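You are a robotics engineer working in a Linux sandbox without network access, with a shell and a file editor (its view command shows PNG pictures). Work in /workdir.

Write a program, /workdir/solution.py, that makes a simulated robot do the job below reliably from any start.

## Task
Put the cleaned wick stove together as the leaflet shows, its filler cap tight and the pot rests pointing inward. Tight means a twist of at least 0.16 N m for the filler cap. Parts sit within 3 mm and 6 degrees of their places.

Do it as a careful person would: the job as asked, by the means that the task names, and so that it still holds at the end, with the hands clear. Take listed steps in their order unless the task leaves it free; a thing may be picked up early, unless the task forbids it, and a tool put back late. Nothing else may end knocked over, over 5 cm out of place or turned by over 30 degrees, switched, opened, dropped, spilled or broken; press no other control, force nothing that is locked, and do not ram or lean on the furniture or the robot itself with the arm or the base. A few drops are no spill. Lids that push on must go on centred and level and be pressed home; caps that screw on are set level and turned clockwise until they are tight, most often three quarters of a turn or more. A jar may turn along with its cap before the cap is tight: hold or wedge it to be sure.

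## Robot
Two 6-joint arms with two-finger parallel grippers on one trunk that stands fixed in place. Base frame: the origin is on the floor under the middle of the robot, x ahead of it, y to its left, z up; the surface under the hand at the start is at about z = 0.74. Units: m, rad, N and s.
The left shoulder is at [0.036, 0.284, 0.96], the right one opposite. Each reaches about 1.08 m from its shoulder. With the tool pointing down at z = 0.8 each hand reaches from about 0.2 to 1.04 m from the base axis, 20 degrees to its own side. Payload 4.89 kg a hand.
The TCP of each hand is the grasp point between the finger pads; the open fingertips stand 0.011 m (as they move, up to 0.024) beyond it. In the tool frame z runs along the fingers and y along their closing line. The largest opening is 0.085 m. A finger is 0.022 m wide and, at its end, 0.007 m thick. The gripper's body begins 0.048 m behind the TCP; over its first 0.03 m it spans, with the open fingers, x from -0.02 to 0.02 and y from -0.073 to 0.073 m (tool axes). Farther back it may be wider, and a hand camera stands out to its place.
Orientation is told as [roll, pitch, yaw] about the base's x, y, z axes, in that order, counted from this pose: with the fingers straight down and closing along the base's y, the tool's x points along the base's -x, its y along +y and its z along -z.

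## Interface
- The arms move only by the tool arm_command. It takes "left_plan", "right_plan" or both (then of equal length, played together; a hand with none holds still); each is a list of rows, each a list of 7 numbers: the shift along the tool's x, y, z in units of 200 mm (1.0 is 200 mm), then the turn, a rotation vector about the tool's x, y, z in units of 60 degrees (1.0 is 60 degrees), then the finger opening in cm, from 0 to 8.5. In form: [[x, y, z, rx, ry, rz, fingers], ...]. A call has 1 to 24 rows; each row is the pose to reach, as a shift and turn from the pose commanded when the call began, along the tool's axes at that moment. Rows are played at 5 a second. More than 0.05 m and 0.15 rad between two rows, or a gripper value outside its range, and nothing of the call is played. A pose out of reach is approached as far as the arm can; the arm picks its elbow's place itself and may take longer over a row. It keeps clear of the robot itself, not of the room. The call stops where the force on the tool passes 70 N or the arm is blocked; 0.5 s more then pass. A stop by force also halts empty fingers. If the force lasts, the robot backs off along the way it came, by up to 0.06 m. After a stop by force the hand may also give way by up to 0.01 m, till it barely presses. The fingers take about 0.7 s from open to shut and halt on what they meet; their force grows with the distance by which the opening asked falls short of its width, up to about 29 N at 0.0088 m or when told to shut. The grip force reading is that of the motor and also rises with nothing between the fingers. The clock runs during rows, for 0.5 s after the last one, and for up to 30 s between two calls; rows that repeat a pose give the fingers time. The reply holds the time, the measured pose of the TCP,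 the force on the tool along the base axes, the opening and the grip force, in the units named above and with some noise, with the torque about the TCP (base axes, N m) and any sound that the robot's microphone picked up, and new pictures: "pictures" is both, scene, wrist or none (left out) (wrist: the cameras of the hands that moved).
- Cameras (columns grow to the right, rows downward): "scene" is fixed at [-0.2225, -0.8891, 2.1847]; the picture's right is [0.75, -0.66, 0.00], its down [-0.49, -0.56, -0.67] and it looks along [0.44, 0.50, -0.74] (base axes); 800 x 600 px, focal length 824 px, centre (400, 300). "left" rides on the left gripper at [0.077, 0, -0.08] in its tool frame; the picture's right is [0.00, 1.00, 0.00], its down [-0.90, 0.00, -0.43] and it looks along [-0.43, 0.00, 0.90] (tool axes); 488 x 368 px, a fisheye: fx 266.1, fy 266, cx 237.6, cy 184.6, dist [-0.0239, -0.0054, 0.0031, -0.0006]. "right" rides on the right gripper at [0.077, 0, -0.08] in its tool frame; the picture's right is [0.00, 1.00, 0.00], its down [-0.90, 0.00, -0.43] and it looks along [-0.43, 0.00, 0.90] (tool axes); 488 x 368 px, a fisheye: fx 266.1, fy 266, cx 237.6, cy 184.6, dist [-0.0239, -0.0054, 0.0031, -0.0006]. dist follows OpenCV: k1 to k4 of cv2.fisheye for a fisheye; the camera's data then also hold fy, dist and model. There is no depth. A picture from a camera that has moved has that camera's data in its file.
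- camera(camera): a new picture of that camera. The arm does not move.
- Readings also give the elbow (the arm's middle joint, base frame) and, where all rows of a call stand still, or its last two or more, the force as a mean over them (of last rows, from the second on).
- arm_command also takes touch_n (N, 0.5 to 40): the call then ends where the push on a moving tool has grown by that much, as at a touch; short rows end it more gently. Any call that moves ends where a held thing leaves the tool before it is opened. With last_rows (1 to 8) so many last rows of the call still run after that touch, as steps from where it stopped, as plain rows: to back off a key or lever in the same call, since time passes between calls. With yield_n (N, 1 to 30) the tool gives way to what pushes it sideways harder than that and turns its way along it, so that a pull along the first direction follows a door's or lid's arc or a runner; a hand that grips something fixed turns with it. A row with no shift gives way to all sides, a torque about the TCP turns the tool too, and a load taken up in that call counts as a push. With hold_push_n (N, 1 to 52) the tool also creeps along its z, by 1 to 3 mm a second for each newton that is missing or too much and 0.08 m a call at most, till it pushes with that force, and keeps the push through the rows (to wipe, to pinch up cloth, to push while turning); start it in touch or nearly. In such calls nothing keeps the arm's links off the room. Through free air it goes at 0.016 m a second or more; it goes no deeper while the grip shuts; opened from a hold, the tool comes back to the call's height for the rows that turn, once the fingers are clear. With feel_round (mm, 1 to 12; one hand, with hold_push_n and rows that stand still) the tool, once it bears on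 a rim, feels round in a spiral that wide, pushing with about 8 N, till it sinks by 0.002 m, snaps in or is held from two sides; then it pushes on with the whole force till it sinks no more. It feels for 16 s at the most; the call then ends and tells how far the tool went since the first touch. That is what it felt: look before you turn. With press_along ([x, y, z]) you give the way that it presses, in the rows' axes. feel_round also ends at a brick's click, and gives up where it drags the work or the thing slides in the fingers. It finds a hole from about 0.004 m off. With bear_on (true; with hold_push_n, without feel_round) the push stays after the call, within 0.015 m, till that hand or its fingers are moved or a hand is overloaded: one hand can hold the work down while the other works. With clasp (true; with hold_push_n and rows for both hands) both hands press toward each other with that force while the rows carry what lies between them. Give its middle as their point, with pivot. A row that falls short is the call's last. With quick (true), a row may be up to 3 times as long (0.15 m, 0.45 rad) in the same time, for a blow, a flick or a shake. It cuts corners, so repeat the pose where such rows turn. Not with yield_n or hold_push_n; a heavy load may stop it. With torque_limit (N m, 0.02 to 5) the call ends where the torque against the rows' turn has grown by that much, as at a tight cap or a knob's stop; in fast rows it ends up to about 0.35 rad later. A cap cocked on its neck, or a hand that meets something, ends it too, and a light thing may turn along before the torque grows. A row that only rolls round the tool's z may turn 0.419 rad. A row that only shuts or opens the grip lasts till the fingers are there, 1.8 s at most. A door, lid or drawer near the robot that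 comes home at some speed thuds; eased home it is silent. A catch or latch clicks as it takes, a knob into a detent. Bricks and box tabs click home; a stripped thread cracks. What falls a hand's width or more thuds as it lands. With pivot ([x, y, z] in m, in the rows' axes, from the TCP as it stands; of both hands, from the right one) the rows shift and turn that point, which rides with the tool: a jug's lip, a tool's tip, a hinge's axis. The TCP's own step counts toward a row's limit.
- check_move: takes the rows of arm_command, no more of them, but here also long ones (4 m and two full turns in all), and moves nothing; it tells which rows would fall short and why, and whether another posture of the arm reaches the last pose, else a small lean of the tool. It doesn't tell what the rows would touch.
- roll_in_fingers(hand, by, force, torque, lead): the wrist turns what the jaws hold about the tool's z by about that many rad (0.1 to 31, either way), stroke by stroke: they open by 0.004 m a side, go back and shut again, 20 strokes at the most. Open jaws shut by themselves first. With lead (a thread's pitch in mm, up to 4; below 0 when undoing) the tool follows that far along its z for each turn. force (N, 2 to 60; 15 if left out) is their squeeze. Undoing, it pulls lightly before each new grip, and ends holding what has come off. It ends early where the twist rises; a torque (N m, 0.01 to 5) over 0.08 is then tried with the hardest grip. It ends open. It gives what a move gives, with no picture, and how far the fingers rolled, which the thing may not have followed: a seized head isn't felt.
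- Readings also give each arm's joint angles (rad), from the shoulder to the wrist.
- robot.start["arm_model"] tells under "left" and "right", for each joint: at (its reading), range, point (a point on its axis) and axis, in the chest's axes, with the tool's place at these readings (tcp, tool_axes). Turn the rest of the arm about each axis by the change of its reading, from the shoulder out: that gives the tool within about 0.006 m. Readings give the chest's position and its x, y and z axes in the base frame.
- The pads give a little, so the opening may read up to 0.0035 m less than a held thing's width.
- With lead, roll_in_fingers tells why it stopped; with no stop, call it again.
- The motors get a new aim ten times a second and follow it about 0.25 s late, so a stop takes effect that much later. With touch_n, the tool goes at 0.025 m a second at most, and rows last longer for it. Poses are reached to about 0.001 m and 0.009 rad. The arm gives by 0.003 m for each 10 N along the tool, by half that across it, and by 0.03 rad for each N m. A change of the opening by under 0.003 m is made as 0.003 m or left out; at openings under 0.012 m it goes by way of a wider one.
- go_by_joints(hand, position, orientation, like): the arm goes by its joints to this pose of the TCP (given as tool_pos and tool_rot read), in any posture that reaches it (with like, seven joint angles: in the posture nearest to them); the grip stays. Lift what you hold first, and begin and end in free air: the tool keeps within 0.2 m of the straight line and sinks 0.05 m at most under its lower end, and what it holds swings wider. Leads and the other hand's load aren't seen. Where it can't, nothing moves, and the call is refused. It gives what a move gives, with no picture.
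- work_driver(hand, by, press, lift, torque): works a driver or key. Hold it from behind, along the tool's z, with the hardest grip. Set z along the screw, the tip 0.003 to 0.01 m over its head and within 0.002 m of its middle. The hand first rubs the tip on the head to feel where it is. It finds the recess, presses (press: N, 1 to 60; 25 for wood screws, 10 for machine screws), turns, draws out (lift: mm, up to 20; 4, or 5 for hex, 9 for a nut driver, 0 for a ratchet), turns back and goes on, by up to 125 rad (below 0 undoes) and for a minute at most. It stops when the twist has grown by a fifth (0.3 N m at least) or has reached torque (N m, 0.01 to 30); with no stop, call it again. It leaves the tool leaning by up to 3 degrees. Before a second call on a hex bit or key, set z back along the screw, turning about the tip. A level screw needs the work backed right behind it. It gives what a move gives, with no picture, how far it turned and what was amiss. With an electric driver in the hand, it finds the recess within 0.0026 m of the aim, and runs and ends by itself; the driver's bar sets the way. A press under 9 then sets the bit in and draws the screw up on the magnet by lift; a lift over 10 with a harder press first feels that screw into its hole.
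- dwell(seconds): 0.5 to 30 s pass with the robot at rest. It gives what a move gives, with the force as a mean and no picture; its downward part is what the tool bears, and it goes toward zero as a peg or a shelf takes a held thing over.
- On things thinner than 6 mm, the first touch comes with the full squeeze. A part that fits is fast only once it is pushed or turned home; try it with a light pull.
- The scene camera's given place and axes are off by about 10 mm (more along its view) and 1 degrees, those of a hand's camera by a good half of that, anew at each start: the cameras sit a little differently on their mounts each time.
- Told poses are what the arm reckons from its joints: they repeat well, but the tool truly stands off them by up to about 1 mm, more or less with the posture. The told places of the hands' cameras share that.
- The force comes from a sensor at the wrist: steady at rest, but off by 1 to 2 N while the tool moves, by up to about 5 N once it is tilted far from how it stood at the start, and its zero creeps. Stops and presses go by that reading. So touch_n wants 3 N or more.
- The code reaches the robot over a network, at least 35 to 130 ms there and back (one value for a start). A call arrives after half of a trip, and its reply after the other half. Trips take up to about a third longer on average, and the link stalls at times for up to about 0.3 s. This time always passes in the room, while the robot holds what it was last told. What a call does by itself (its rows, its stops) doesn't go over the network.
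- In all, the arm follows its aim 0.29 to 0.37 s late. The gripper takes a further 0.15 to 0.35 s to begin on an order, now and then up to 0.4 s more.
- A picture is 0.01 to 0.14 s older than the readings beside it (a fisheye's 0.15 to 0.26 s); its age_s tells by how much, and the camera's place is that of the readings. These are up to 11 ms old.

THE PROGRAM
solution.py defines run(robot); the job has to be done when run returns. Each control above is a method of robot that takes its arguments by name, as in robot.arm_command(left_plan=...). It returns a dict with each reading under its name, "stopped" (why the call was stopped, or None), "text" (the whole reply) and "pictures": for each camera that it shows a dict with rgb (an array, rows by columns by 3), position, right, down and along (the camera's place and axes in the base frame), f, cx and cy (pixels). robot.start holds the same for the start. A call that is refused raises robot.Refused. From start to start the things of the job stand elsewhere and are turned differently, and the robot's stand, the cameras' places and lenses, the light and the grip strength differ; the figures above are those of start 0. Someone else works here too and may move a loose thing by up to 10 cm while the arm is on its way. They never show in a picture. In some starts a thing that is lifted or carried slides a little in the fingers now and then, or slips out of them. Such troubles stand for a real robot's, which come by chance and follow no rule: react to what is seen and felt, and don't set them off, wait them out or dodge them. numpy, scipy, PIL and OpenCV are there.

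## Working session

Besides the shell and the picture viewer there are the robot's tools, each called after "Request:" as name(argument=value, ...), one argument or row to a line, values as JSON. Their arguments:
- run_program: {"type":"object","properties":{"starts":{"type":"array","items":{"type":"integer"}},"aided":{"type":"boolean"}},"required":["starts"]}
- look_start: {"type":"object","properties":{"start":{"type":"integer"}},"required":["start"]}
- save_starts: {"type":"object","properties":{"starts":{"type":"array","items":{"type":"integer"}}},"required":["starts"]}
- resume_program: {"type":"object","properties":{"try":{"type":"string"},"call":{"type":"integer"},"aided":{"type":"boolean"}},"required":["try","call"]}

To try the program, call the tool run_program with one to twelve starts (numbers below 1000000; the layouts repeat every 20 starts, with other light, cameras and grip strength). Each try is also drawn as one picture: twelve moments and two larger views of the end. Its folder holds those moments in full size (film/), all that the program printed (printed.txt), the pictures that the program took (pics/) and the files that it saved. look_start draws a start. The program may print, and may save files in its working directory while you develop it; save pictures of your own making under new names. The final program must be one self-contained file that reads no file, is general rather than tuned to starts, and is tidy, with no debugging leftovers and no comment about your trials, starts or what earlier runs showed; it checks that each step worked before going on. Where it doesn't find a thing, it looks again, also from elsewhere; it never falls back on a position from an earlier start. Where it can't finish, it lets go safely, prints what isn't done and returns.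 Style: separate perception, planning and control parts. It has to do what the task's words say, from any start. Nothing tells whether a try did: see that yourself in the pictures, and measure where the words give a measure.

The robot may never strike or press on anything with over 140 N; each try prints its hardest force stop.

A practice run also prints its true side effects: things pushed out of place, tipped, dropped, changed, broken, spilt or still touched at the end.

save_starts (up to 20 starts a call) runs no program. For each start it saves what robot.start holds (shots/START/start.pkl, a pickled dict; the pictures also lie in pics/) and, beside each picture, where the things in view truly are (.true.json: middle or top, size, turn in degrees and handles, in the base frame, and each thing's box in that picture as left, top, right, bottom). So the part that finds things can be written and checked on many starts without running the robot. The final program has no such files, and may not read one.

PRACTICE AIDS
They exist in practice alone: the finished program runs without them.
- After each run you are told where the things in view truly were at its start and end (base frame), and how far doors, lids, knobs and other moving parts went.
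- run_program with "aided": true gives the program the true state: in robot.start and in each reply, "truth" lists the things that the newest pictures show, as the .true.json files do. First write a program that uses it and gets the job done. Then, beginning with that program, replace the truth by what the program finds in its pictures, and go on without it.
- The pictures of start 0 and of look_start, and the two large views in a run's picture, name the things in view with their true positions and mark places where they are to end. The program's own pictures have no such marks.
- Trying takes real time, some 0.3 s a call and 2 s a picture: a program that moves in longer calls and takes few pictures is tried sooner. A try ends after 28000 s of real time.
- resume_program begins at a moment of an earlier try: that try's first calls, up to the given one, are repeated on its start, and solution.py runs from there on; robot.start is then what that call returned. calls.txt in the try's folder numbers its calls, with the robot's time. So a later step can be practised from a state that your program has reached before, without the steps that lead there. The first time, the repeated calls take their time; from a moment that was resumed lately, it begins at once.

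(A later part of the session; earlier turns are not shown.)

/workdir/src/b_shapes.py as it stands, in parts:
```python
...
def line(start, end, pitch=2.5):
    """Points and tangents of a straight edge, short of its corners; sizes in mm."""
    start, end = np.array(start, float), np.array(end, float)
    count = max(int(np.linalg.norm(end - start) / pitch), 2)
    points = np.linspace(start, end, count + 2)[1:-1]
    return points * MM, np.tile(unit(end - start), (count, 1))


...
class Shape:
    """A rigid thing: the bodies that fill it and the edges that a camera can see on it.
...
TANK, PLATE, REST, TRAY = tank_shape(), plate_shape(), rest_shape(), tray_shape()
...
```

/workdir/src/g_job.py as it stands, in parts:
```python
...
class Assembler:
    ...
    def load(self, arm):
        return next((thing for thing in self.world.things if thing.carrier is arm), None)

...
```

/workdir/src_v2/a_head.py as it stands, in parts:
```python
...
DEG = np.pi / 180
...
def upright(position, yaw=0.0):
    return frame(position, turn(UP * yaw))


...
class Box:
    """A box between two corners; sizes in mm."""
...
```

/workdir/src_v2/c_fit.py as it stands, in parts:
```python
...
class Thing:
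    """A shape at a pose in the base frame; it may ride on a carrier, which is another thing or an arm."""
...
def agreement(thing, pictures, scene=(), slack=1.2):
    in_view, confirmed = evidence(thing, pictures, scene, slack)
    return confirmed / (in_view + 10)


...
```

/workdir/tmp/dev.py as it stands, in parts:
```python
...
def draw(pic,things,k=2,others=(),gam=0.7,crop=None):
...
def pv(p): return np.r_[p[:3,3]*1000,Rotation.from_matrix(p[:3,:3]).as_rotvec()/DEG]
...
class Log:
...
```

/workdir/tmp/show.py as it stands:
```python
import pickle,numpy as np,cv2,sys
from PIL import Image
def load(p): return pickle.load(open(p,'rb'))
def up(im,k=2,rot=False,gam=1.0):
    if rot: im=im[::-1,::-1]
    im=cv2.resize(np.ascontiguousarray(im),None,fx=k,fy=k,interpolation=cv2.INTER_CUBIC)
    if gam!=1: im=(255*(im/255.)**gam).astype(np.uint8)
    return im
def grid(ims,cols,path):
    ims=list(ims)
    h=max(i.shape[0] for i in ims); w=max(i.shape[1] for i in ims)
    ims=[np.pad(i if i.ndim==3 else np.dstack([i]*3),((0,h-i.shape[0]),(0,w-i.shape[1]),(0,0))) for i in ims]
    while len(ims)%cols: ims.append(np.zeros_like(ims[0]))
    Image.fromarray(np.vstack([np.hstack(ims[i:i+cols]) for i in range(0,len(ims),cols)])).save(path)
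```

```bash
cd /workdir; cat src/f_arm.py src/g_job.py
```

```text
# ======================================================================================
# Control: one arm
# ======================================================================================

class Setback(Exception):
    """Something didn't go as planned; the step has to be taken up again."""


class Arm:
    """One arm with its gripper and its camera."""

    MAX_ROWS = 24

    def __init__(self, robot, side):
        self.robot, self.side = robot, side
        self.mount, self.grip = Mount(), None
        self._read(robot.start)
        self.asked = min(self.opening, 0.085)

    def _read(self, reply):
        axes = Rotation.from_euler("xyz", reply[self.side + "_tool_rot"]).as_matrix()
        self.pose = frame(reply[self.side + "_tool_pos"], axes) @ DOWN
        self.opening = reply[self.side + "_grip_width"]
        self.force = np.array(reply.get(self.side + "_mean force", reply[self.side + "_wrist_force"]))
        self.torque = np.array(reply[self.side + "_ft_torque"])
        return reply["stopped"]

    @property
    def position(self):
        return self.pose[:3, 3]

    @property
    def yaw(self):
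        return lean_and_yaw(self.pose)[1]

    def _row(self, pose):
        step = offset(np.eye(4), inverse(self.pose) @ pose)
        return [float(v) for v in (*step[:3] / 0.2, *step[3:] / (60 * DEG), self.asked * 100)]

    def _play(self, poses, **options):
        plan = {self.side + "_plan": [self._row(pose) for pose in poses]}
        try:
            stopped = self._read(self.robot.arm_command(**plan, **options))
        except self.robot.Refused as refusal:
            raise Setback(f"the {self.side} arm refused a move: {refusal}")
        if stopped and "left the tool" in stopped:
            raise Setback("the part slipped out of the fingers")
        return stopped

    def move(self, *goals, pace=0.04, turn_pace=0.13, hold=0, **options):
        """Goes through the goals on straight lines, pace metres a row; gives the reason of a stop, or None."""
        poses, start = [], self.pose
        for goal in goals:
            poses += straight_path(self.side, start, goal, pace, turn_pace)
            start = goal
        poses += [start] * hold
        for first in range(0, len(poses), self.MAX_ROWS):
            stopped = self._play(poses[first:first + self.MAX_ROWS], **options)
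            if stopped:
                return stopped
        return None

    def go(self, *goals, **options):
        """A move through free air, which has to arrive."""
        stopped = self.move(*goals, hold=2, **options)
        error = offset(self.pose, goals[-1])
        if stopped or np.linalg.norm(error[:3]) > 0.01 or np.linalg.norm(error[3:]) > 0.06:
            raise Setback(f"the {self.side} hand didn't get where it should: {stopped or 'out of reach'}")

    def settle(self, goal):
        """Takes out what small error a move has left."""
        for _ in range(3):
            if np.linalg.norm(offset(self.pose, goal) * [1, 1, 0.5, 0.05, 0.05, 0.1]) < 0.4 * MM:
                break
            self.go(goal)

    def feel(self, goal, force, pace=0.005):
        """Goes slowly toward the goal till it touches something; gives how much of the way is left."""
        stopped = self.move(goal, pace=pace, hold=1, touch_n=force)
        return np.linalg.norm(self.position - goal[:3, 3]) if stopped else 0.0

    def set_fingers(self, opening):
        self.asked = opening
        self._play([self.pose] * 3)

    def holds(self):
        return abs(self.opening - self.grip.width) < min(3 * MM, 0.55 * self.grip.width)

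    def picture(self):
        data = self.robot.camera(camera=self.side)["pictures"][self.side]
        return Picture(data, self.mount, self.pose, self.opening)


# ======================================================================================
# Control: the job
# ======================================================================================

class Assembler:
    """Works through the leaflet; looks before each move that matters and checks each result."""

    ATTEMPTS = 8
    TIGHT = 0.28

    def __init__(self, robot):
        self.arms = {side: Arm(robot, side) for side in SIDES}
        self.world = World()
        self.planner = Planner(self.world)
        self.active = self.arms["right"]

    # ---- moving about ----

    def load(self, arm):
        return next((thing for thing in self.world.things if thing.carrier is arm), None)

    def aloft(self, arm, tool):
        part = self.load(arm)
        return self.planner.aloft(tool, part and apply(part.local, part.shape.points))

    def travel(self, arm, goal):
        """Goes up, over everything, and ends aloft at or above the goal."""
        if self.active not in (None, arm):
            self.park(self.active)
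        self.active = arm
        start, goal = (within_reach(arm.side, self.aloft(arm, tool)) for tool in (arm.pose, goal))
        arm.go(start, *(self.aloft(arm, tool) for tool in straight_path(arm.side, start, goal, 0.036, 0.12)))

    def park(self, arm):
        self.active = arm
        self.travel(arm, hand_down([0.36, 0.45 * SIDES[arm.side], self.world.table + 0.38]))
        self.active = None

    # ---- looking ----

    def look_from(self, arm, tool):
        self.travel(arm, tool)
        return arm.picture()

    def overview(self, side, x, y, yaw=0.0):
        """A picture of the table around a place."""
        self.arms[side].asked = 0.085
        place = [np.clip(x, 0.35, 0.72), np.clip(y, -0.5, 0.6), self.world.table + 0.31]
        return self.look_from(self.arms[side], hand_down(place, yaw))

    def find_tank(self, arm):
        for x, y in ((0.6, 0.05), (0.5, -0.1), (0.6, 0.2), (0.7, -0.1), (0.45, 0.15)):
            tank, rating = self.world.sight_tank(self.overview(arm.side, x, y))
            if rating >= World.PLAUSIBLE:
                return tank
        raise Setback("the tank isn't to be seen")

    def calibrate_camera(self, arm):
        """Looks at the bare tank from all round to learn how the camera sits."""
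        tank = self.world.tank or self.find_tank(arm)
        arm.mount.pose, pictures, sightings = np.eye(4), [], []
        for yaw, pitch in ((0, 0), (0, 25), (60, 0), (-40, -20), (-70, 0), (-130, 0)):
            view = view_of(tank.position + UP * 0.125, 0.26, yaw * SIDES[arm.side] * DEG, pitch * DEG)
            pictures.append(self.look_from(arm, view))
            sightings.append(self.world.sight_tank(pictures[-1], tank.position - 0.15, tank.position + 0.15))
            if sightings[-1][1] >= World.PLAUSIBLE + 0.05:
                tank = sightings[-1][0]
        if max(rating for _, rating in sightings) < World.PLAUSIBLE:
            self.world.set_tank(self.find_tank(arm))
            raise Setback("the tank was lost from sight")
        self.world.set_tank(calibrate(arm.mount, pictures, sightings))
        if min(self.world.rating(self.world.tank, [picture]) for picture in pictures) < World.PLAUSIBLE + 0.05:
            raise Setback("the views of the tank don't agree")

    def take_stock(self, pictures, low, high, step):
        self.world.follow_tank(pictures)
        self.world.forget_moved(pictures, World.PLAUSIBLE)
        self.world.find_missing(pictures, low, high, step)

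    def survey(self, side, step=None):
        """Looks over one side of the tank and notes the things there."""
        sign, middle = SIDES[side], self.world.tank.position[1]
        pictures = [self.overview(side, x, middle + sign * y)
                    for x, y in ((0.68, 0.16), (0.68, 0.36), (0.5, 0.36), (0.5, 0.16))]
        edges = np.sort([middle - sign * 0.12, sign])
        self.take_stock(pictures, (0, edges[0]), (1, edges[1]), step)

    def look_around(self, place, step, yaw=0.0):
        """Takes stock anew around a place where something has changed."""
        side = "left" if place[1] > self.world.tank.position[1] else "right"
        pictures = [self.overview(side, place[0] + x, place[1] + y, yaw)
                    for x, y in ((0.08, 0), (-0.03, 0.09), (-0.03, -0.09))]
        self.take_stock(pictures, place[:2] - 0.28, place[:2] + 0.28, step)

    def measure_stack(self, arm, tool):
        """Measures the tank, and each part on it, from where the plate is going to hide them."""
        arm.asked = 0.085
        pictures = [self.look_from(arm, tool)]
        if not self.world.follow_tank(pictures):
            raise Setback("the tank isn't where it was")
        pictures.append(self.look_from(arm, shifted(arm.pose, UP * 0.04)))
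        self.world.refine({thing: freedom(MM, MM, 0, DEG * bool(thing.shape.period))
                           for thing in riders(self.world.tank, self.world.things)}, pictures, (3, 2, 1.5, 1.5))

    def check_hold(self, arm, pictures):
        """Measures how the part lies in the fingers, where it may have slid."""
        part = self.load(arm)
        if not arm.holds() or not self.world.follow_held(part, pictures):
            raise Setback(f"the {part.shape.name} isn't held as it should be")

    def look_at_work(self, arm, base):
        """Measures the held part and its base in one picture."""
        world, pictures = self.world, [arm.picture()]
        self.check_hold(arm, pictures)
        if self.load(arm).shape is PLATE:
            found = world.rating(base, pictures) >= World.GONE
        else:
            found = world.follow_tank(pictures)
            world.refine({base: freedom(MM, MM, 0.2 * DEG * (base.shape is PLATE), 0.5 * DEG)}, pictures, (2, 1.5, 1.5))
        if not found:
            raise Setback("the tank isn't where it was")

    # ---- handling ----

    def grasp(self, arm, part, grip):
        """Comes down on a part, looking from afar and from near, and shuts the fingers on it."""
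        world, name = self.world, part.shape.name

        def come_to(distance):
            if arm.feel(backed(part.pose @ grip.pose, distance), 5) > 2.5 * MM:
                self.planner.misses.append(part.pose @ grip.pose)
                raise Setback(f"something is in the way to the {name}")

        arm.grip, arm.asked = grip, grip.opening
        pictures = [self.look_from(arm, backed(part.pose @ grip.pose, Planner.APPROACH))]
        if not world.follow_tank_if_seen(pictures) or world.forget_moved(pictures):
            raise Setback("something has been moved")
        come_to(Planner.APPROACH)
        if world.confirm(part, [arm.picture()], slightly(part)) < World.GONE:
            raise Setback(f"the {name} isn't where it was")
        arm.go(backed(part.pose @ grip.pose, Planner.APPROACH))
        come_to(0)
        arm.set_fingers(0)
        if not arm.holds():
            self.planner.misses.append(part.pose @ grip.pose)
            raise Setback(f"the fingers didn't get the {name}")

    def pick(self, arm, part, grip):
        """Takes a part and lifts it clear of the ground; one that hangs badly is set back."""
        self.grasp(arm, part, grip)
        place = part.pose
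        part.ride(arm)
        if arm.feel(shifted(arm.pose, UP * 0.02), 9) > 5 * MM:
            part.ride(None)
            raise Setback(f"the {part.shape.name} doesn't come free")
        self.check_hold(arm, [arm.picture()])
        if np.linalg.norm((part.pose @ grip.pose)[:3, 3] - arm.position) > 6 * MM:
            arm.feel(shifted(arm.pose, -UP * 0.022), 4, pace=0.003)
            self.let_go(arm)
            part.pose = place
            raise Setback(f"the {part.shape.name} slid in the fingers")

    def let_go(self, arm):
        if self.load(arm):
            self.load(arm).ride(None)
        arm.set_fingers(max(arm.grip.release, arm.asked))
        arm.grip = None
        arm.move(backed(arm.pose, 0.05), pace=0.008, hold=2)

    def put_down(self, arm, spot):
        self.travel(arm, spot)
        arm.feel(shifted(spot, -UP * 0.01), 4)
        self.let_go(arm)

    def set_on(self, arm, step, base, seat):
        """Brings the held part over a seat and lowers it by feel till it's down; tries around where it isn't."""
        part = self.load(arm)

        def tool_at(height, aside=0):
            return shifted(base.pose @ seat, UP * height + aside) @ inverse(part.local)

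        def lined_up():
            error = tool_at(step.entry)[:3, 3] - arm.position
            return np.hypot(*error[:2]) < 7 * MM and error[2] > -0.025

        def line_up():
            for _ in range(3):
                if lined_up():
                    return
                self.travel(arm, tool_at(0))
                self.look_at_work(arm, base)
                self.travel(arm, tool_at(0))
                arm.feel(tool_at(step.entry + 0.012), 5)
                self.look_at_work(arm, base)
            if not lined_up():
                raise Setback(f"the {part.shape.name} doesn't get near its seat")

        for aside in [0, 0, *(1.3 * MM * heading(np.array([0, 3, 1, 4, 2, 5]) * 60 * DEG))]:
            line_up()
            arm.go(tool_at(step.entry + 3 * MM, aside))
            arm.settle(tool_at(step.entry + 3 * MM, aside))
            arm.feel(tool_at(-5 * MM, aside), 4, pace=0.002)
            self.look_at_work(arm, base)
            gap = min(step.gap(base.pose @ seat, pose) for pose in (part.pose, arm.pose @ inverse(arm.grip.pose)))
            note("gap", gap * 1000, step.gap(base.pose @ seat, part.pose) * 1000)
            if gap < 0.45 * step.entry and lined_up():
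                return
            arm.go(shifted(arm.pose, UP * max(step.entry + 6 * MM - gap, 6 * MM)))
            self.look_at_work(arm, base)
        raise Setback(f"the {part.shape.name} doesn't go onto its seat")

    def tighten(self, arm, centre):
        """Screws the cap down stroke by stroke, in a swing that keeps the fingers off the burner."""
        swing, front, zero = 35 * DEG, yaw_of(self.world.tank.pose), 0.0
        for _ in range(40):
            end = nudged(arm.pose, np.r_[0, 0, 0, UP * wrapped(front - swing - arm.yaw)])
            if arm.move(end, turn_pace=0.1, hold=2, torque_limit=0.12, hold_push_n=3):
                twists = []
                while wrapped(arm.yaw - front) > -swing and len(twists) < 16:
                    arm.move(nudged(arm.pose, np.r_[0, 0, 0, UP * -0.04]), turn_pace=0.021, hold=2)
                    twists.append(arm.torque[2] - zero)
                    note("twist", float(twists[-1]), arm.yaw / DEG, float(zero))
                    if len(twists) >= 2 and np.mean(twists[-2:]) >= self.TIGHT:
                        return
                if len(twists) == 16 and np.mean(twists[-8:]) >= 0.2:
                    return
            arm.set_fingers(arm.grip.release)
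            arm.go(hand_down(centre, front + swing), turn_pace=0.3)
            zero = 0.7 * zero + 0.3 * arm.torque[2]
            arm.set_fingers(0)
            if not arm.holds():
                raise Setback("the cap has left the neck")
        raise Setback("the cap doesn't get tight")

    def check_seated(self, arm, step, part, base, seat):
        world, pictures = self.world, [arm.picture()]
        part.ride(base)
        world.follow_tank(pictures)
        part.ride(None)
        freedoms = {part: freedom(2 * MM, 3 * MM, 3 * DEG, 2 * DEG * bool(part.shape.period))}
        if step.shape is not PLATE:
            freedoms[base] = freedom(MM, MM, 0, 0.5 * DEG)
        world.refine(freedoms, pictures)
        note("seated", step.shape.name, pv(inverse(base.pose @ seat) @ part.pose), world.rating(part, pictures))
        if world.rating(part, pictures) < World.GONE or not step.sits(base.pose @ seat, part.pose):
            raise Setback(f"the {step.shape.name} doesn't sit right")
        part.ride(base)

    # ---- the steps ----

    def close_tank(self, step, arm, cap):
        """Tightens the cap that is held on the neck."""
        tank = self.world.tank
        seat = tank.pose @ step.seats[0]
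        self.tighten(arm, np.r_[cap.position[:2], (seat @ arm.grip.pose)[2, 3] + CAP_TRAVEL / 2])
        cap.ride(None)
        cap.pose = seat
        self.let_go(arm)
        self.check_seated(arm, step, cap, tank, step.seats[0])

    def already_there(self, step):
        """Takes over a part that is found on its seat; a cap is made sure of by tightening it."""
        world, base = self.world, self.world.base_of(step)
        for part, seat in itertools.product(world.loose(step.shape), world.free_seats(step)):
            if step.shape is CAP and np.linalg.norm(part.position - (base.pose @ seat)[:3, 3]) < CAP_TRAVEL + 3 * MM:
                part.pose, grip = upright(part.position, yaw_of(base.pose)), step.grips[0]
                arm = self.arms[min(SIDES, key=lambda side: strain(side, part.pose @ grip.pose))]
                self.grasp(arm, part, grip)
                self.close_tank(step, arm, part)
                return True
            if step.sits(base.pose @ seat, part.pose):
                part.ride(base)
                return True
        return False

    def carry_out(self, step, transfer):
        arm, part, seat, base = self.arms[transfer.side], transfer.part, transfer.seat, self.world.base_of(step)
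        if step.shape is PLATE:
            self.measure_stack(arm, base.pose @ seat @ transfer.grip.pose)
        self.pick(arm, part, transfer.grip)
        if step.shape is CAP:
            self.set_on(arm, step, base, shifted(seat, UP * CAP_TRAVEL))
            self.close_tank(step, arm, part)
        else:
            self.set_on(arm, step, base, seat)
            self.let_go(arm)
            self.check_seated(arm, step, part, base, seat)

    def do_step(self, step):
        """Adds one part to the stove; where it lies badly, it is stood on a handy spot first."""
        for _ in range(4):
            for side in SIDES:
                if not self.world.loose(step.shape):
                    self.survey(side, step)
            if not self.world.loose(step.shape):
                raise Setback(f"the {step.shape.name} isn't to be seen")
            if self.already_there(step):
                return
            transfer = self.planner.plan(step)
            if not transfer:
                raise Setback(f"there's no way to take the {step.shape.name}")
            note("plan", step.shape.name, transfer.side, pv(transfer.part.pose @ transfer.grip.pose @ DOWN), transfer.cost, transfer.spot is not None and pv(transfer.spot @ DOWN))
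            if transfer.spot is None:
                return self.carry_out(step, transfer)
            self.pick(self.arms[transfer.side], transfer.part, transfer.grip)
            self.put_down(self.arms[transfer.side], transfer.spot)
            self.look_around(transfer.part.position, step)
        raise Setback(f"the {step.shape.name} doesn't stay on its foot")

    # ---- recovering ----

    def free_hand(self):
        """Stands what the working hand still holds on a free spot, and draws the hand clear."""
        arm = self.active
        if not arm or not arm.grip:
            return
        part = self.load(arm)
        if part and arm.opening < 0.4 * arm.grip.width:
            self.world.things.remove(part)
        elif part:
            arm.feel(shifted(arm.pose, UP * 0.02), 9)
            spot = self.planner.spot(arm.side, part, inverse(part.local), arm.grip)
            return self.put_down(arm, arm.pose if spot is None else spot)
        self.let_go(arm)

    def regroup(self, step, attempt):
        place = self.active.position if self.active else self.world.tank.position
        self.free_hand()
        self.look_around(place, step, (0.5, 0, -0.5)[attempt % 3])

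    def persist(self, action, recover=None):
        """Tries the action till it works; tells whether it did."""
        for attempt in range(self.ATTEMPTS):
            try:
                if attempt and recover:
                    recover(attempt)
                action()
                return True
            except Setback as setback:
                print(f"Setback: {setback}.")
        return False

    def prepare(self, side):
        self.calibrate_camera(self.arms[side])
        self.survey(side)

    def inspect(self):
        """Looks the stove over from above, so that a part that has left its place counts as not done."""
        x, y, _ = self.world.tank.position
        side = self.active.side if self.active else "left"
        pictures = [self.overview(side, x - 0.02, y + aside) for aside in (-0.05, 0.05)]
        if not self.world.follow_tank(pictures):
            raise Setback("the stove isn't where it was")
        self.world.forget_unseated(pictures)

    def open_steps(self):
        return [step for index, step in enumerate(LEAFLET)
                if LEAFLET[:index + 1].count(step) > len(self.world.seated(step.shape))]

    def work_through(self, steps):
        for step in steps:
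            self.planner.misses = []
            if not self.persist(lambda: self.do_step(step), lambda attempt: self.regroup(step, attempt)):
                return False
        return self.persist(self.inspect)

    def assemble(self):
        """Does all the steps; of those found undone at the end, only the rests can still be got at."""
        going = all(self.persist(lambda: self.prepare(side)) for side in SIDES) and self.work_through(LEAFLET)
        for _ in range(2):
            if going and {step.shape for step in self.open_steps()} == {REST}:
                going = self.work_through(self.open_steps())

    def finish(self):
        self.free_hand()
        if self.active:
            self.park(self.active)


def run(robot):
    assembler = Assembler(robot)
    assembler.assemble()
    assembler.persist(assembler.finish)
    undone = [step.shape.name for step in assembler.open_steps()]
    print("Not done: " + ", ".join(undone) if undone else "The stove is put together.")
```

```bash
cd /workdir; cat tmp/dev.py tmp/chk.py tmp/n.sh tmp/ed.py; grep -n "tray" runs/020_start27/notes.txt | head -40; nproc
```

```text
import os; os.environ['OMP_NUM_THREADS']='1'; os.environ['OPENBLAS_NUM_THREADS']='1'
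import sys,glob; sys.path.insert(0,'/workdir/tmp')
from show import *
for _f in sorted(glob.glob('/workdir/src/[a-x]_*.py')): exec(compile(open(_f).read(),_f,'exec'),globals())
np.set_printoptions(precision=2,suppress=True,linewidth=160)
def toolpose(pos,rot): return frame(pos,Rotation.from_euler('xyz',rot).as_matrix()@np.diag([-1.,1,-1]))
def draw(pic,things,k=2,others=(),gam=0.7,crop=None):
    im=cv2.resize(pic.colour,None,fx=k,fy=k,interpolation=cv2.INTER_CUBIC); im=(255*np.clip(im,0,1)**(2*gam)).astype(np.uint8); allp=[]
    for t in things:
        m=EdgeMatch(t,pic,list(things)+list(others),1.5); allp.append(m.pixels)
        for p,g,w in zip(m.pixels,m.gaps,m.weights):
            q=(p+0.5)*k-0.5; good=w>0.4 and abs(g)<1
            cv2.circle(im,(int(q[0]*16),int(q[1]*16)),16,(0,255,0) if good else (255,0,255),-1,cv2.LINE_AA,4)
    if crop and len(allp[0]):
        c=((allp[0].min(0)+allp[0].max(0))/2*k).astype(int); x=int(np.clip(c[0]-crop//2,0,max(0,im.shape[1]-crop))); y=int(np.clip(c[1]-crop//2,0,max(0,im.shape[0]-crop)))
        im=im[y:y+crop,x:x+crop]
    return np.ascontiguousarray(im[::-1,::-1])
def pv(p): return np.r_[p[:3,3]*1000,Rotation.from_matrix(p[:3,:3]).as_rotvec()/DEG]
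SHAPES={s.name:s for s in (TANK,PLATE,REST,TRAY,SMALL,LARGE,SHIELD,SPREADER,CAP)}
class Log:
    def __init__(self,run,start=None):
        self.dir=glob.glob(f'/workdir/runs/{run:03d}_start{"*" if start is None else start}')[0]; self.L=load(self.dir+'/log.pkl')
    def __len__(self): return len(self.L)
    def __getitem__(self,i):
        e=self.L[i]; M=Mount(); M.pose=e['mount']; d=dict(e['data'])
        if 'png' in e: d['rgb']=cv2.imdecode(e['png'],1)
        p=Picture(d,M,e['tool'],e['opening']); p.rgb=d['rgb']; p.e=e; p.i=i
        p.things=[Thing(SHAPES[t[0]],e['tool']@inverse(self.L[i+1]['tool'])@t[1] if t[2]=='arm' and i+1<len(self.L) else t[1]) for t in e.get('things',[])]
        p.held=next((th for th,t in zip(p.things,e.get('things',[])) if t[2]=='arm'),None); return p
logpics=Log
def lab(im,t): im=np.ascontiguousarray(im); cv2.putText(im,str(t),(5,im.shape[0]-8),0,0.6,(255,255,0),2); return im

def sheet(run,start,idx,k=1,cols=3,marks=True,path='/workdir/tmp/a.png'):
    L=Log(run,start); ims=[]
    for i in idx:
        p=L[i]; im=draw(p,p.things,k) if marks and p.things else up(p.rgb,k,True,0.75); ims.append(lab(im,f"{i} {p.e['tag'][-40:]}"))
    grid(ims,cols,path)
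# digest of a batch from the notes: chk.py RUN
import sys,glob,re
for d in sorted(glob.glob(f'/workdir/runs/{int(sys.argv[1]):03d}_start*'),key=lambda d:int(d.split('start')[1])):
    try: N=open(d+'/notes.txt').read().split('\n')
    except FileNotFoundError: print(d,'no notes'); continue
    gaps=[l.split(' gap ')[1].split() for l in N if ' gap ' in l]
    seat=[float(l.split()[-1]) for l in N if re.search(r'p\d+ seated',l)]
    tw=[l.split(' twist ')[1].split()[0] for l in N if ' twist ' in l]
    print(d.split('start')[1],'gaps',' '.join(f'{float(g[-1]):.1f}' for g in gaps),'| seated min',min(seat,default=0),'| twist',' '.join(tw[-4:]))
    for l in N:
        if 'SETBACK' in l or 'heard' in l or 'left the tool' in l: print('    ',re.sub(' +',' ',l)[:170])
#!/bin/bash
# notes digest: n.sh run start
f=$(ls /workdir/runs/$(printf %03d $1)_start${2:-*}/notes.txt)
grep -v "rate confirm \(heat\|large\|small\|flame\|pot\|tray\|top\|filler\|stove\)" $f | grep -v "rate calibrate" | sed 's/stopped in row.*as much as.*/touch/; s/  */ /g' | cut -c1-${3:-150}
def sub(p,a,b):
    p='/workdir/src/'+p; s=open(p).read(); assert s.count(a)==1,(p,s.count(a),a); open(p,'w').write(s.replace(a,b))
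def between(p,a,b,new):
    p='/workdir/src/'+p; s=open(p).read(); i=s.index(a); j=s.index(b,i) if b else len(s); open(p,'w').write(s[:i]+new+s[j:])
12:  47.6 r115/15 c23 p10 finds tray [622.3 383.8 735.9  -0.    0.  176.4] 0.64
13:  47.6 r118/15 c23 p10 finds tray [350.  555.8 729.1   0.    0.   89.7] 0.48
20:  47.6 r126/19 c23 p10   found tray [622.3 383.8 735.9  -0.    0.  176.4] 0.64
21:  47.6 r126/19 c23 p10   found tray [350.  555.8 729.1   0.    0.   89.7] 0.48
33: 101.8 r231/27 c44 p20       rate confirm tray [621.8 385.8 736.4  -0.    0.  176.4] 0.60
95: 200.1 r398/42 c89 p35       rate confirm tray [619.6 386.9 736.6  -0.    0.  176.4] 0.58
169: 503.0 r850/48 c223 p50       rate confirm tray [618.5 386.4 736.5  -0.    0.  177.9] 0.38
234: 637.5 r1050/52 c297 p73       rate confirm tray [622.4 384.4 734.6  -0.    0.  176.4] 0.71
235: 637.5 r1050/52 c297 p73       rate confirm tray [351.1 555.3 729.    0.    0.   89.9] 0.48
253: 679.7 r1118/53 c321 p80       rate confirm tray [625.1 383.9 734.3  -0.    0.  176.5] 0.83
270: 730.0 r1232/56 c351 p90       rate confirm tray [622.7 383.7 735.2  -0.    0.  176.4] 0.67
271: 730.0 r1232/56 c351 p90       rate confirm tray [350.6 556.  728.4   0.    0.   89.8] 0.50
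278: 738.0 r1242/60 c353 p91       rate confirm tray [622.  384.4 734.4  -0.    0.  176.6] 0.68
297: 778.0 r1301/62 c375 p98       rate confirm tray [623.8 384.5 733.8  -0.    0.  176.5] 0.84
2
```

```bash
cd /workdir; for d in runs/019_* runs/020_*; do echo "$d: $(grep 'finds tray' $d/notes.txt | sed 's/.*finds tray//; s/  */ /g' | tr '\n' '|')"; done; python3 - <<'E'
import json,glob
for s in range(20):
    f=glob.glob(f'/workdir/shots/{s}/pics/*scene*.true.json')
    if not f: continue
    T=json.load(open(f[0]))
    if s==0: print(str(T)[:1500])
E
```

```text
runs/019_start1:  [667.4 492.6 735.7 0. 0. 175.9] 0.67| [415.4 641.3 730.7 0. 0. 179.7] 0.35| [ 666.3 -119.9 733. -0. 0. -0.1] 0.74|
runs/019_start10:  [669.7 338.7 735.7 -0. -0. 1.4] 0.68| [431.8 492.4 729. -0. 0. -0.2] 0.37| [ 680.6 -272.7 733. -0. 0. 175.6] 0.77|
runs/019_start11:  [620.2 396.1 735.7 -0. -0. 0.5] 0.67| [923.8 421.6 738.7 0. -0. 4.9] 0.35| [ 657.6 -204.5 735.5 -0. 0. 6.1] 0.71|
runs/019_start12:  [621.2 280.9 736.9 -0. -0. -0.6] 0.69| [791. 456.8 730.6 -0. 0. 90.6] 0.41| [ 618.2 -318.8 734.2 -0. -0. -179.8] 0.69|
runs/019_start13:  [665.6 290.5 735.5 -0. 0. 0.1] 0.67| [378.3 324.1 728. 0. -0. 90.2] 0.48|
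runs/019_start14:  [612. 432.6 737. -0. -0. 0.7] 0.61| [924.6 593.6 731.3 -0. 0. 2.8] 0.33| [ 618.1 -169.5 734.5 0. 0. 177.9] 0.75| [ 613. -186.4 735.3 0. 0. 1.8] 0.79|
runs/019_start15:  [715.7 448.6 735.1 0. 0. 177.3] 0.73| [445.8 583.1 741.1 -0. 0. 0.3] 0.37| [ 716.5 -168.9 733.1 -0. 0. 179.9] 0.78|
runs/019_start16:  [615.8 399.1 736.3 -0. 0. 175.7] 0.63| [923.9 502.1 734.6 0. -0. 5.4] 0.38| [ 614.1 -218.9 733.8 -0. -0. 0.1] 0.81|
runs/019_start17:  [669.8 350.7 736. -0. 0. 0.2] 0.72| [429. 490.4 730. -0. 0. 0.1] 0.36| [ 669.8 -267.9 735.3 -0. 0. -0.3] 0.81|
runs/019_start18:  [613.2 391.7 737.3 -0. 0. 178.8] 0.64| [925.9 298.7 732. -0. 0. 177.1] 0.34| [ 618. -220.3 733.8 -0. 0. 0.2] 0.69|
runs/019_start2:  [666.6 391. 736.1 -0. 0. -0.4] 0.71| [403.2 540.1 734.1 0. 0. 179.6] 0.35| [ 665.4 -220.1 733.5 -0. 0. -0.1] 0.81|
runs/019_start8:  [618.6 443. 736.1 -0. -0. -0.3] 0.60| [345.1 602.7 735.7 -0. 0. 88.1] 0.35| [ 616.8 -170.5 733.5 -0. -0. -180. ] 0.75|
runs/020_start19:  [614.1 390.2 736.9 -0. -0. -0.3] 0.67| [888.9 77.4 735.3 0. 0. 0.8] 0.36| [ 615.7 -220.5 733.3 -0. 0. -0.3] 0.71|
runs/020_start20:  [612.8 297.5 735.7 -0. -0. 1.5] 0.61| [635.6 726.7 729.1 0. -0. 89.8] 0.36| [ 613.9 -319.5 735.3 -0. 0. 0.8] 0.72|
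runs/020_start21:  [666.5 492.6 735.2 0. 0. 176.1] 0.73| [392.8 648.1 743.7 -0. -0. 89.5] 0.37| [ 665.6 -120.2 732.7 -0. -0. 0. ] 0.76|
runs/020_start23:  [618.7 388.1 735.9 -0. -0. -1.4] 0.62| [363.2 540.8 729.9 0. 0. 179.6] 0.34| [ 614.7 -219.7 735.1 -0. -0. 0.5] 0.67|
runs/020_start24:  [616.9 336.7 735.7 -0. 0. 175.7] 0.61| [880.5 281. 741.4 0. 0. 175.7] 0.38| [ 615.4 -270.5 734.5 -0. 0. 0. ] 0.78|
runs/020_start25:  [665.9 340.1 735.7 -0. -0. 0.3] 0.67| [379.8 373.3 727.8 0. -0. 90.3] 0.48|
runs/020_start26:  [613.8 391.4 736. -0. -0. 0.1] 0.69| [343.9 440.8 728.5 0. 0. -0.3] 0.31| [ 613.7 -218.6 734.2 -0. -0. -0. ] 0.75|
runs/020_start27:  [622.3 383.8 735.9 -0. 0. 176.4] 0.64| [350. 555.8 729.1 0. 0. 89.7] 0.48|
runs/020_start29:  [614.7 392. 736.4 -0. -0. -0.2] 0.63| [906.1 336.9 732.2 -0. 0. 178.3] 0.54| [918.7 350.6 738.1 -0. -0. 88.4] 0.42|
runs/020_start30:  [670.6 339.3 735.9 -0. -0. 1.9] 0.72| [405.8 482.1 746.6 -0. 0. 178.8] 0.34| [ 679. -273.5 732.9 -0. 0. 175.7] 0.74|
runs/020_start34:  [611.4 431.3 736.5 -0. -0. 0.8] 0.71| [377. 586. 736. -0. -0. -0.3] 0.28| [ 615.1 -170.1 735.4 0. 0. 178.3] 0.68|
runs/020_start35:  [715.8 449. 734.2 0. 0. 177.2] 0.68| [445.4 585.4 737.6 -0. 0. 0.1] 0.32| [ 714.3 -168.2 737.4 0. 0. -0.1] 0.71|
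{'time_s': 0.0, 'things': [{'name': 'stove tank', 'centre': [0.611, -0.013, 0.842], 'size': [0.246, 0.246, 0.205], 'yaw': -90.0, 'tilt': 0, 'foot_top_z': [0.74, 0.945], 'box': [362, 236, 473, 343]}, {'name': 'small burner sleeve', 'centre': [0.533, -0.22, 0.784], 'size': [0.057, 0.057, 0.08], 'yaw': 180.0, 'tilt': 0, 'foot_top_z': [0.744, 0.824], 'box': [443, 383, 472, 408]}, {'name': 'large burner sleeve', 'centre': [0.665, -0.238, 0.784], 'size': [0.095, 0.095, 0.08], 'yaw': 180.0, 'tilt': 0, 'foot_top_z': [0.744, 0.824], 'box': [488, 365, 529, 387]}, {'name': 'flame spreader', 'centre': [0.394, -0.27, 0.753], 'size': [0.058, 0.058, 0.027], 'yaw': -114.0, 'tilt': 0, 'foot_top_z': [0.74, 0.767], 'box': [409, 437, 438, 462]}, {'name': 'heat shield', 'centre': [0.66, -0.382, 0.783], 'size': [0.133, 0.133, 0.078], 'yaw': 180.0, 'tilt': 0, 'foot_top_z': [0.744, 0.822], 'box': [522, 364, 593, 439]}, {'name': 'top plate', 'centre': [0.615, 0.329, 0.752], 'size': [0.209, 0.217, 0.016], 'yaw': -80.0, 'tilt': 0, 'foot_top_z': [0.744, 0.76], 'box': [276, 213, 363, 277]}, {'name': 'pot rest', 'centre': [0.534, 0.185, 0.757], 'size': [0.06, 0.014, 0.026], 'yaw': 2.0, 'tilt': 0, 'foot_top_z': [0.744, 0.77], 'box': [325, 275, 348, 293]}, {'name': 'pot rest', 'centre': [0.615, 0.188, 0.757], 'size': [0.06, 0.014, 0.026], 'yaw': 2.0, 'tilt': 0, 'foot_top_z': [0.744, 0.77], 'box': [351, 259, 369, 276]}, {'name': 'pot rest', 'centre': [0.697, 0.19, 0.757], 'size': [0.06, 0.014, 0.026], 'yaw':
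```

```bash
cd /workdir; cat > tmp/t1.py <<'E'
from dev import *
L=Log(20,26)
for i in range(len(L)):
    if 'survey' in L.L[i]['tag'] or 'overview' in L.L[i]['tag']: print(i,L.L[i]['tag'],L.L[i]['side'])
p=[L[i] for i in (17,18,19,20)]
th=L[21].things
tr=[t for t in th if t.shape is TRAY]
for t in tr: print(pv(t.pose))
grid([draw(q,tr,2,th) for q in p],2,'/workdir/tmp/a.png')
E
cd tmp; python3 t1.py; grep -n "tray" ../shots/0/pics/*scene*.true.json | head -2 | cut -c1-10; python3 - <<'E'
import json,glob
for s in range(20):
    f=glob.glob(f'/workdir/shots/{s}/pics/*scene*.true.json')
    T=json.load(open(f[0]))
    print(s,[ (t['name'],t['centre'],t['size']) for t in T['things'] if 'tray' in t['name'] or 'leaf' in t['name']])
E
```

```text
0 find_tank/overview/look_from left
7 survey/overview/look_from left
8 survey/overview/look_from left
9 survey/overview/look_from left
10 survey/overview/look_from left
17 survey/overview/look_from right
18 survey/overview/look_from right
19 survey/overview/look_from right
20 survey/overview/look_from right
86 inspect/overview/look_from left
87 inspect/overview/look_from left
[615.46 393.39 736.74  -0.    -0.    -0.1 ]
[ 617.14 -217.53  733.93   -0.     -0.     -0.14]
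1:{"time_s
0 [('orange tray', [0.615, -0.32, 0.747], [0.3, 0.27, 0.014]), ('brown tray', [0.614, 0.296, 0.747], [0.3, 0.27, 0.014])]
1 [('orange tray', [0.665, -0.12, 0.747], [0.3, 0.27, 0.014]), ('brown tray', [0.665, 0.492, 0.747], [0.3, 0.27, 0.014])]
2 [('orange tray', [0.665, -0.22, 0.747], [0.3, 0.27, 0.014]), ('brown tray', [0.665, 0.39, 0.747], [0.3, 0.27, 0.014])]
3 [('orange tray', [0.615, -0.22, 0.747], [0.3, 0.27, 0.014]), ('brown tray', [0.619, 0.387, 0.747], [0.3, 0.27, 0.014]), ('stove leaflet', [0.901, 0.338, 0.873], [0.42, 0.193, 0.265])]
4 [('orange tray', [0.615, -0.27, 0.747], [0.3, 0.27, 0.014]), ('brown tray', [0.618, 0.337, 0.747], [0.3, 0.27, 0.014]), ('stove leaflet', [0.89, 0.352, 0.873], [0.42, 0.193, 0.265])]
5 [('orange tray', [0.666, -0.265, 0.747], [0.3, 0.27, 0.014]), ('brown tray', [0.665, 0.34, 0.747], [0.3, 0.27, 0.014])]
6 [('brown tray', [0.615, 0.39, 0.747], [0.3, 0.27, 0.014]), ('orange tray', [0.615, -0.22, 0.747], [0.3, 0.27, 0.014]), ('stove leaflet', [0.901, 0.367, 0.873], [0.42, 0.193, 0.265])]
7 [('brown tray', [0.622, 0.383, 0.747], [0.3, 0.27, 0.014]), ('orange tray', [0.615, -0.22, 0.747], [0.3, 0.27, 0.014]), ('stove leaflet', [0.907, 0.428, 0.873], [0.42, 0.193, 0.265])]
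8 [('brown tray', [0.617, 0.442, 0.747], [0.3, 0.27, 0.014]), ('orange tray', [0.615, -0.17, 0.747], [0.3, 0.27, 0.014]), ('stove leaflet', [0.917, 0.41, 0.873], [0.42, 0.193, 0.265])]
9 [('orange tray', [0.615, -0.22, 0.747], [0.3, 0.27, 0.014]), ('brown tray', [0.615, 0.39, 0.747], [0.3, 0.27, 0.014]), ('stove leaflet', [0.868, 0.352, 0.873], [0.42, 0.193, 0.265])]
10 [('orange tray', [0.678, -0.274, 0.747], [0.3, 0.27, 0.014]), ('brown tray', [0.668, 0.338, 0.747], [0.3, 0.27, 0.014]), ('stove leaflet', [0.95, 0.307, 0.873], [0.42, 0.193, 0.265])]
11 [('brown tray', [0.62, 0.396, 0.747], [0.3, 0.27, 0.014]), ('stove leaflet', [0.895, 0.349, 0.873], [0.42, 0.193, 0.265]), ('orange tray', [0.655, -0.206, 0.747], [0.3, 0.27, 0.014])]
12 [('brown tray', [0.62, 0.279, 0.747], [0.3, 0.27, 0.014]), ('stove leaflet', [0.919, 0.326, 0.873], [0.42, 0.193, 0.265]), ('orange tray', [0.615, -0.32, 0.747], [0.3, 0.27, 0.014])]
13 [('brown tray', [0.665, 0.29, 0.747], [0.3, 0.27, 0.014]), ('orange tray', [0.687, -0.312, 0.747], [0.3, 0.27, 0.014]), ('stove leaflet', [0.93, 0.344, 0.873], [0.42, 0.193, 0.265])]
14 [('brown tray', [0.613, 0.43, 0.747], [0.3, 0.27, 0.014]), ('orange tray', [0.615, -0.17, 0.747], [0.3, 0.27, 0.014]), ('stove leaflet', [0.897, 0.382, 0.873], [0.42, 0.193, 0.265])]
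15 [('brown tray', [0.713, 0.447, 0.747], [0.3, 0.27, 0.014]), ('orange tray', [0.715, -0.17, 0.747], [0.3, 0.27, 0.014]), ('stove leaflet', [0.996, 0.325, 0.873], [0.42, 0.193, 0.265])]
16 [('brown tray', [0.616, 0.398, 0.747], [0.3, 0.27, 0.014]), ('stove leaflet', [0.9, 0.359, 0.873], [0.42, 0.193, 0.265]), ('orange tray', [0.615, -0.22, 0.747], [0.3, 0.27, 0.014])]
17 [('orange tray', [0.668, -0.269, 0.747], [0.3, 0.27, 0.014]), ('brown tray', [0.669, 0.349, 0.747], [0.3, 0.27, 0.014])]
18 [('orange tray', [0.615, -0.22, 0.747], [0.3, 0.27, 0.014]), ('brown tray', [0.614, 0.391, 0.747], [0.3, 0.27, 0.014]), ('stove leaflet', [0.891, 0.373, 0.873], [0.42, 0.193, 0.265])]
19 [('brown tray', [0.615, 0.39, 0.747], [0.3, 0.27, 0.014]), ('orange tray', [0.615, -0.22, 0.747], [0.3, 0.27, 0.014]), ('stove leaflet', [0.899, 0.447, 0.873], [0.42, 0.193, 0.265])]
```

View /workdir/tmp/a.png

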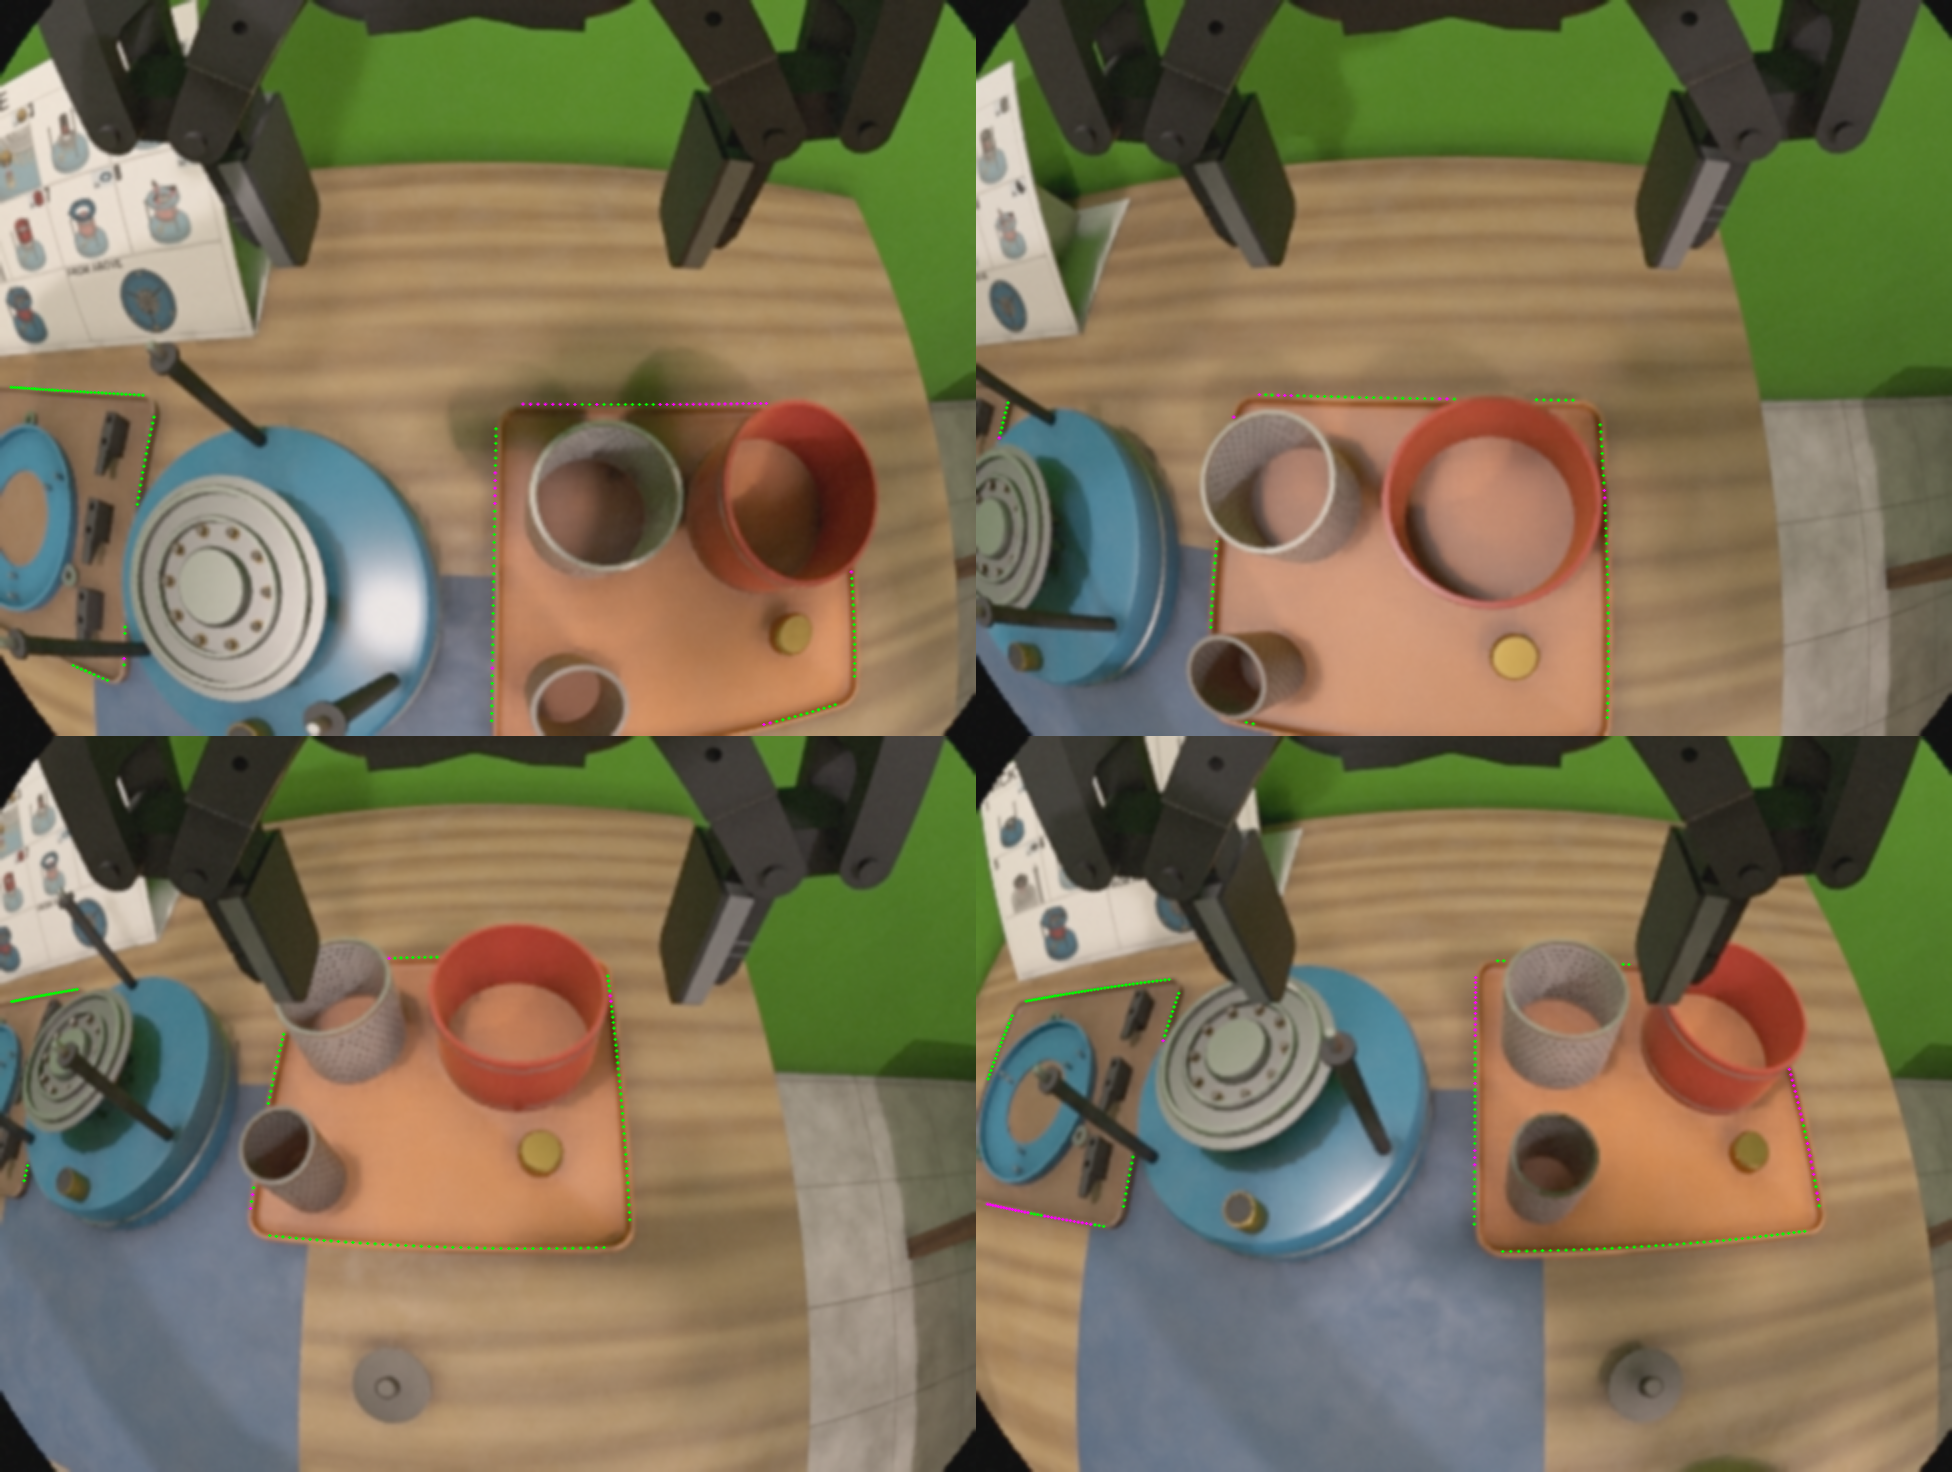

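```bash
cd /workdir; cat > tmp/t1.py <<'E'
from dev import *
import json
def truth(s):
    T=json.load(open(glob.glob(f'/workdir/shots/{s%20}/pics/*scene*.true.json')[0]))['things']
    return [upright([t['centre'][0],t['centre'][1],0.74],(t['yaw']+90)*DEG) for t in T if 'tray' in t['name']]
def rim(inset,top):
    x,y=135-inset,150-inset; edges=[]
    for side in (-1,1): edges += [line((side * x, 15 - y, top), (side * x, y - 15, top), 6), line((15 - x, side * y, top), (x - 15, side * y, top), 6)]
    return Shape('t',[Box((0,0,0),(1,1,1))],edges)
ins=np.arange(-2,10.1,1); tops=(14,12,9,4,0)
R=np.zeros((len(tops),len(ins))); n=0
for s in (26,21,23,24,25,29,30,34):
    L=Log(20,s); idx=[i for i in range(len(L)) if 'survey' in L.L[i]['tag']][:8]
    oth=[t for t in L[idx[-1]+1].things if t.shape is not TRAY]
    for k,tp in enumerate(truth(s)):
        P=[L[i] for i in (idx[:4] if tp[1,3]>0 else idx[4:])]
        for a,top in enumerate(tops):
            for b,i in enumerate(ins): R[a,b]+=agreement(Thing(rim(i,top),tp),P,oth,0.8)
        n+=1
print(ins); print(R/n)
E
cd tmp; python3 t1.py
```

```text
[-2. -1.  0.  1.  2.  3.  4.  5.  6.  7.  8.  9. 10.]
[[0.19 0.23 0.28 0.41 0.54 0.53 0.39 0.3  0.33 0.37 0.36 0.32 0.25]
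 [0.22 0.3  0.39 0.52 0.56 0.44 0.26 0.25 0.39 0.48 0.42 0.3  0.18]
 [0.33 0.42 0.48 0.48 0.4  0.3  0.28 0.39 0.54 0.51 0.32 0.15 0.07]
 [0.32 0.37 0.4  0.42 0.42 0.43 0.43 0.42 0.35 0.27 0.18 0.11 0.07]
 [0.34 0.42 0.43 0.41 0.41 0.39 0.34 0.3  0.27 0.22 0.16 0.11 0.08]]
```

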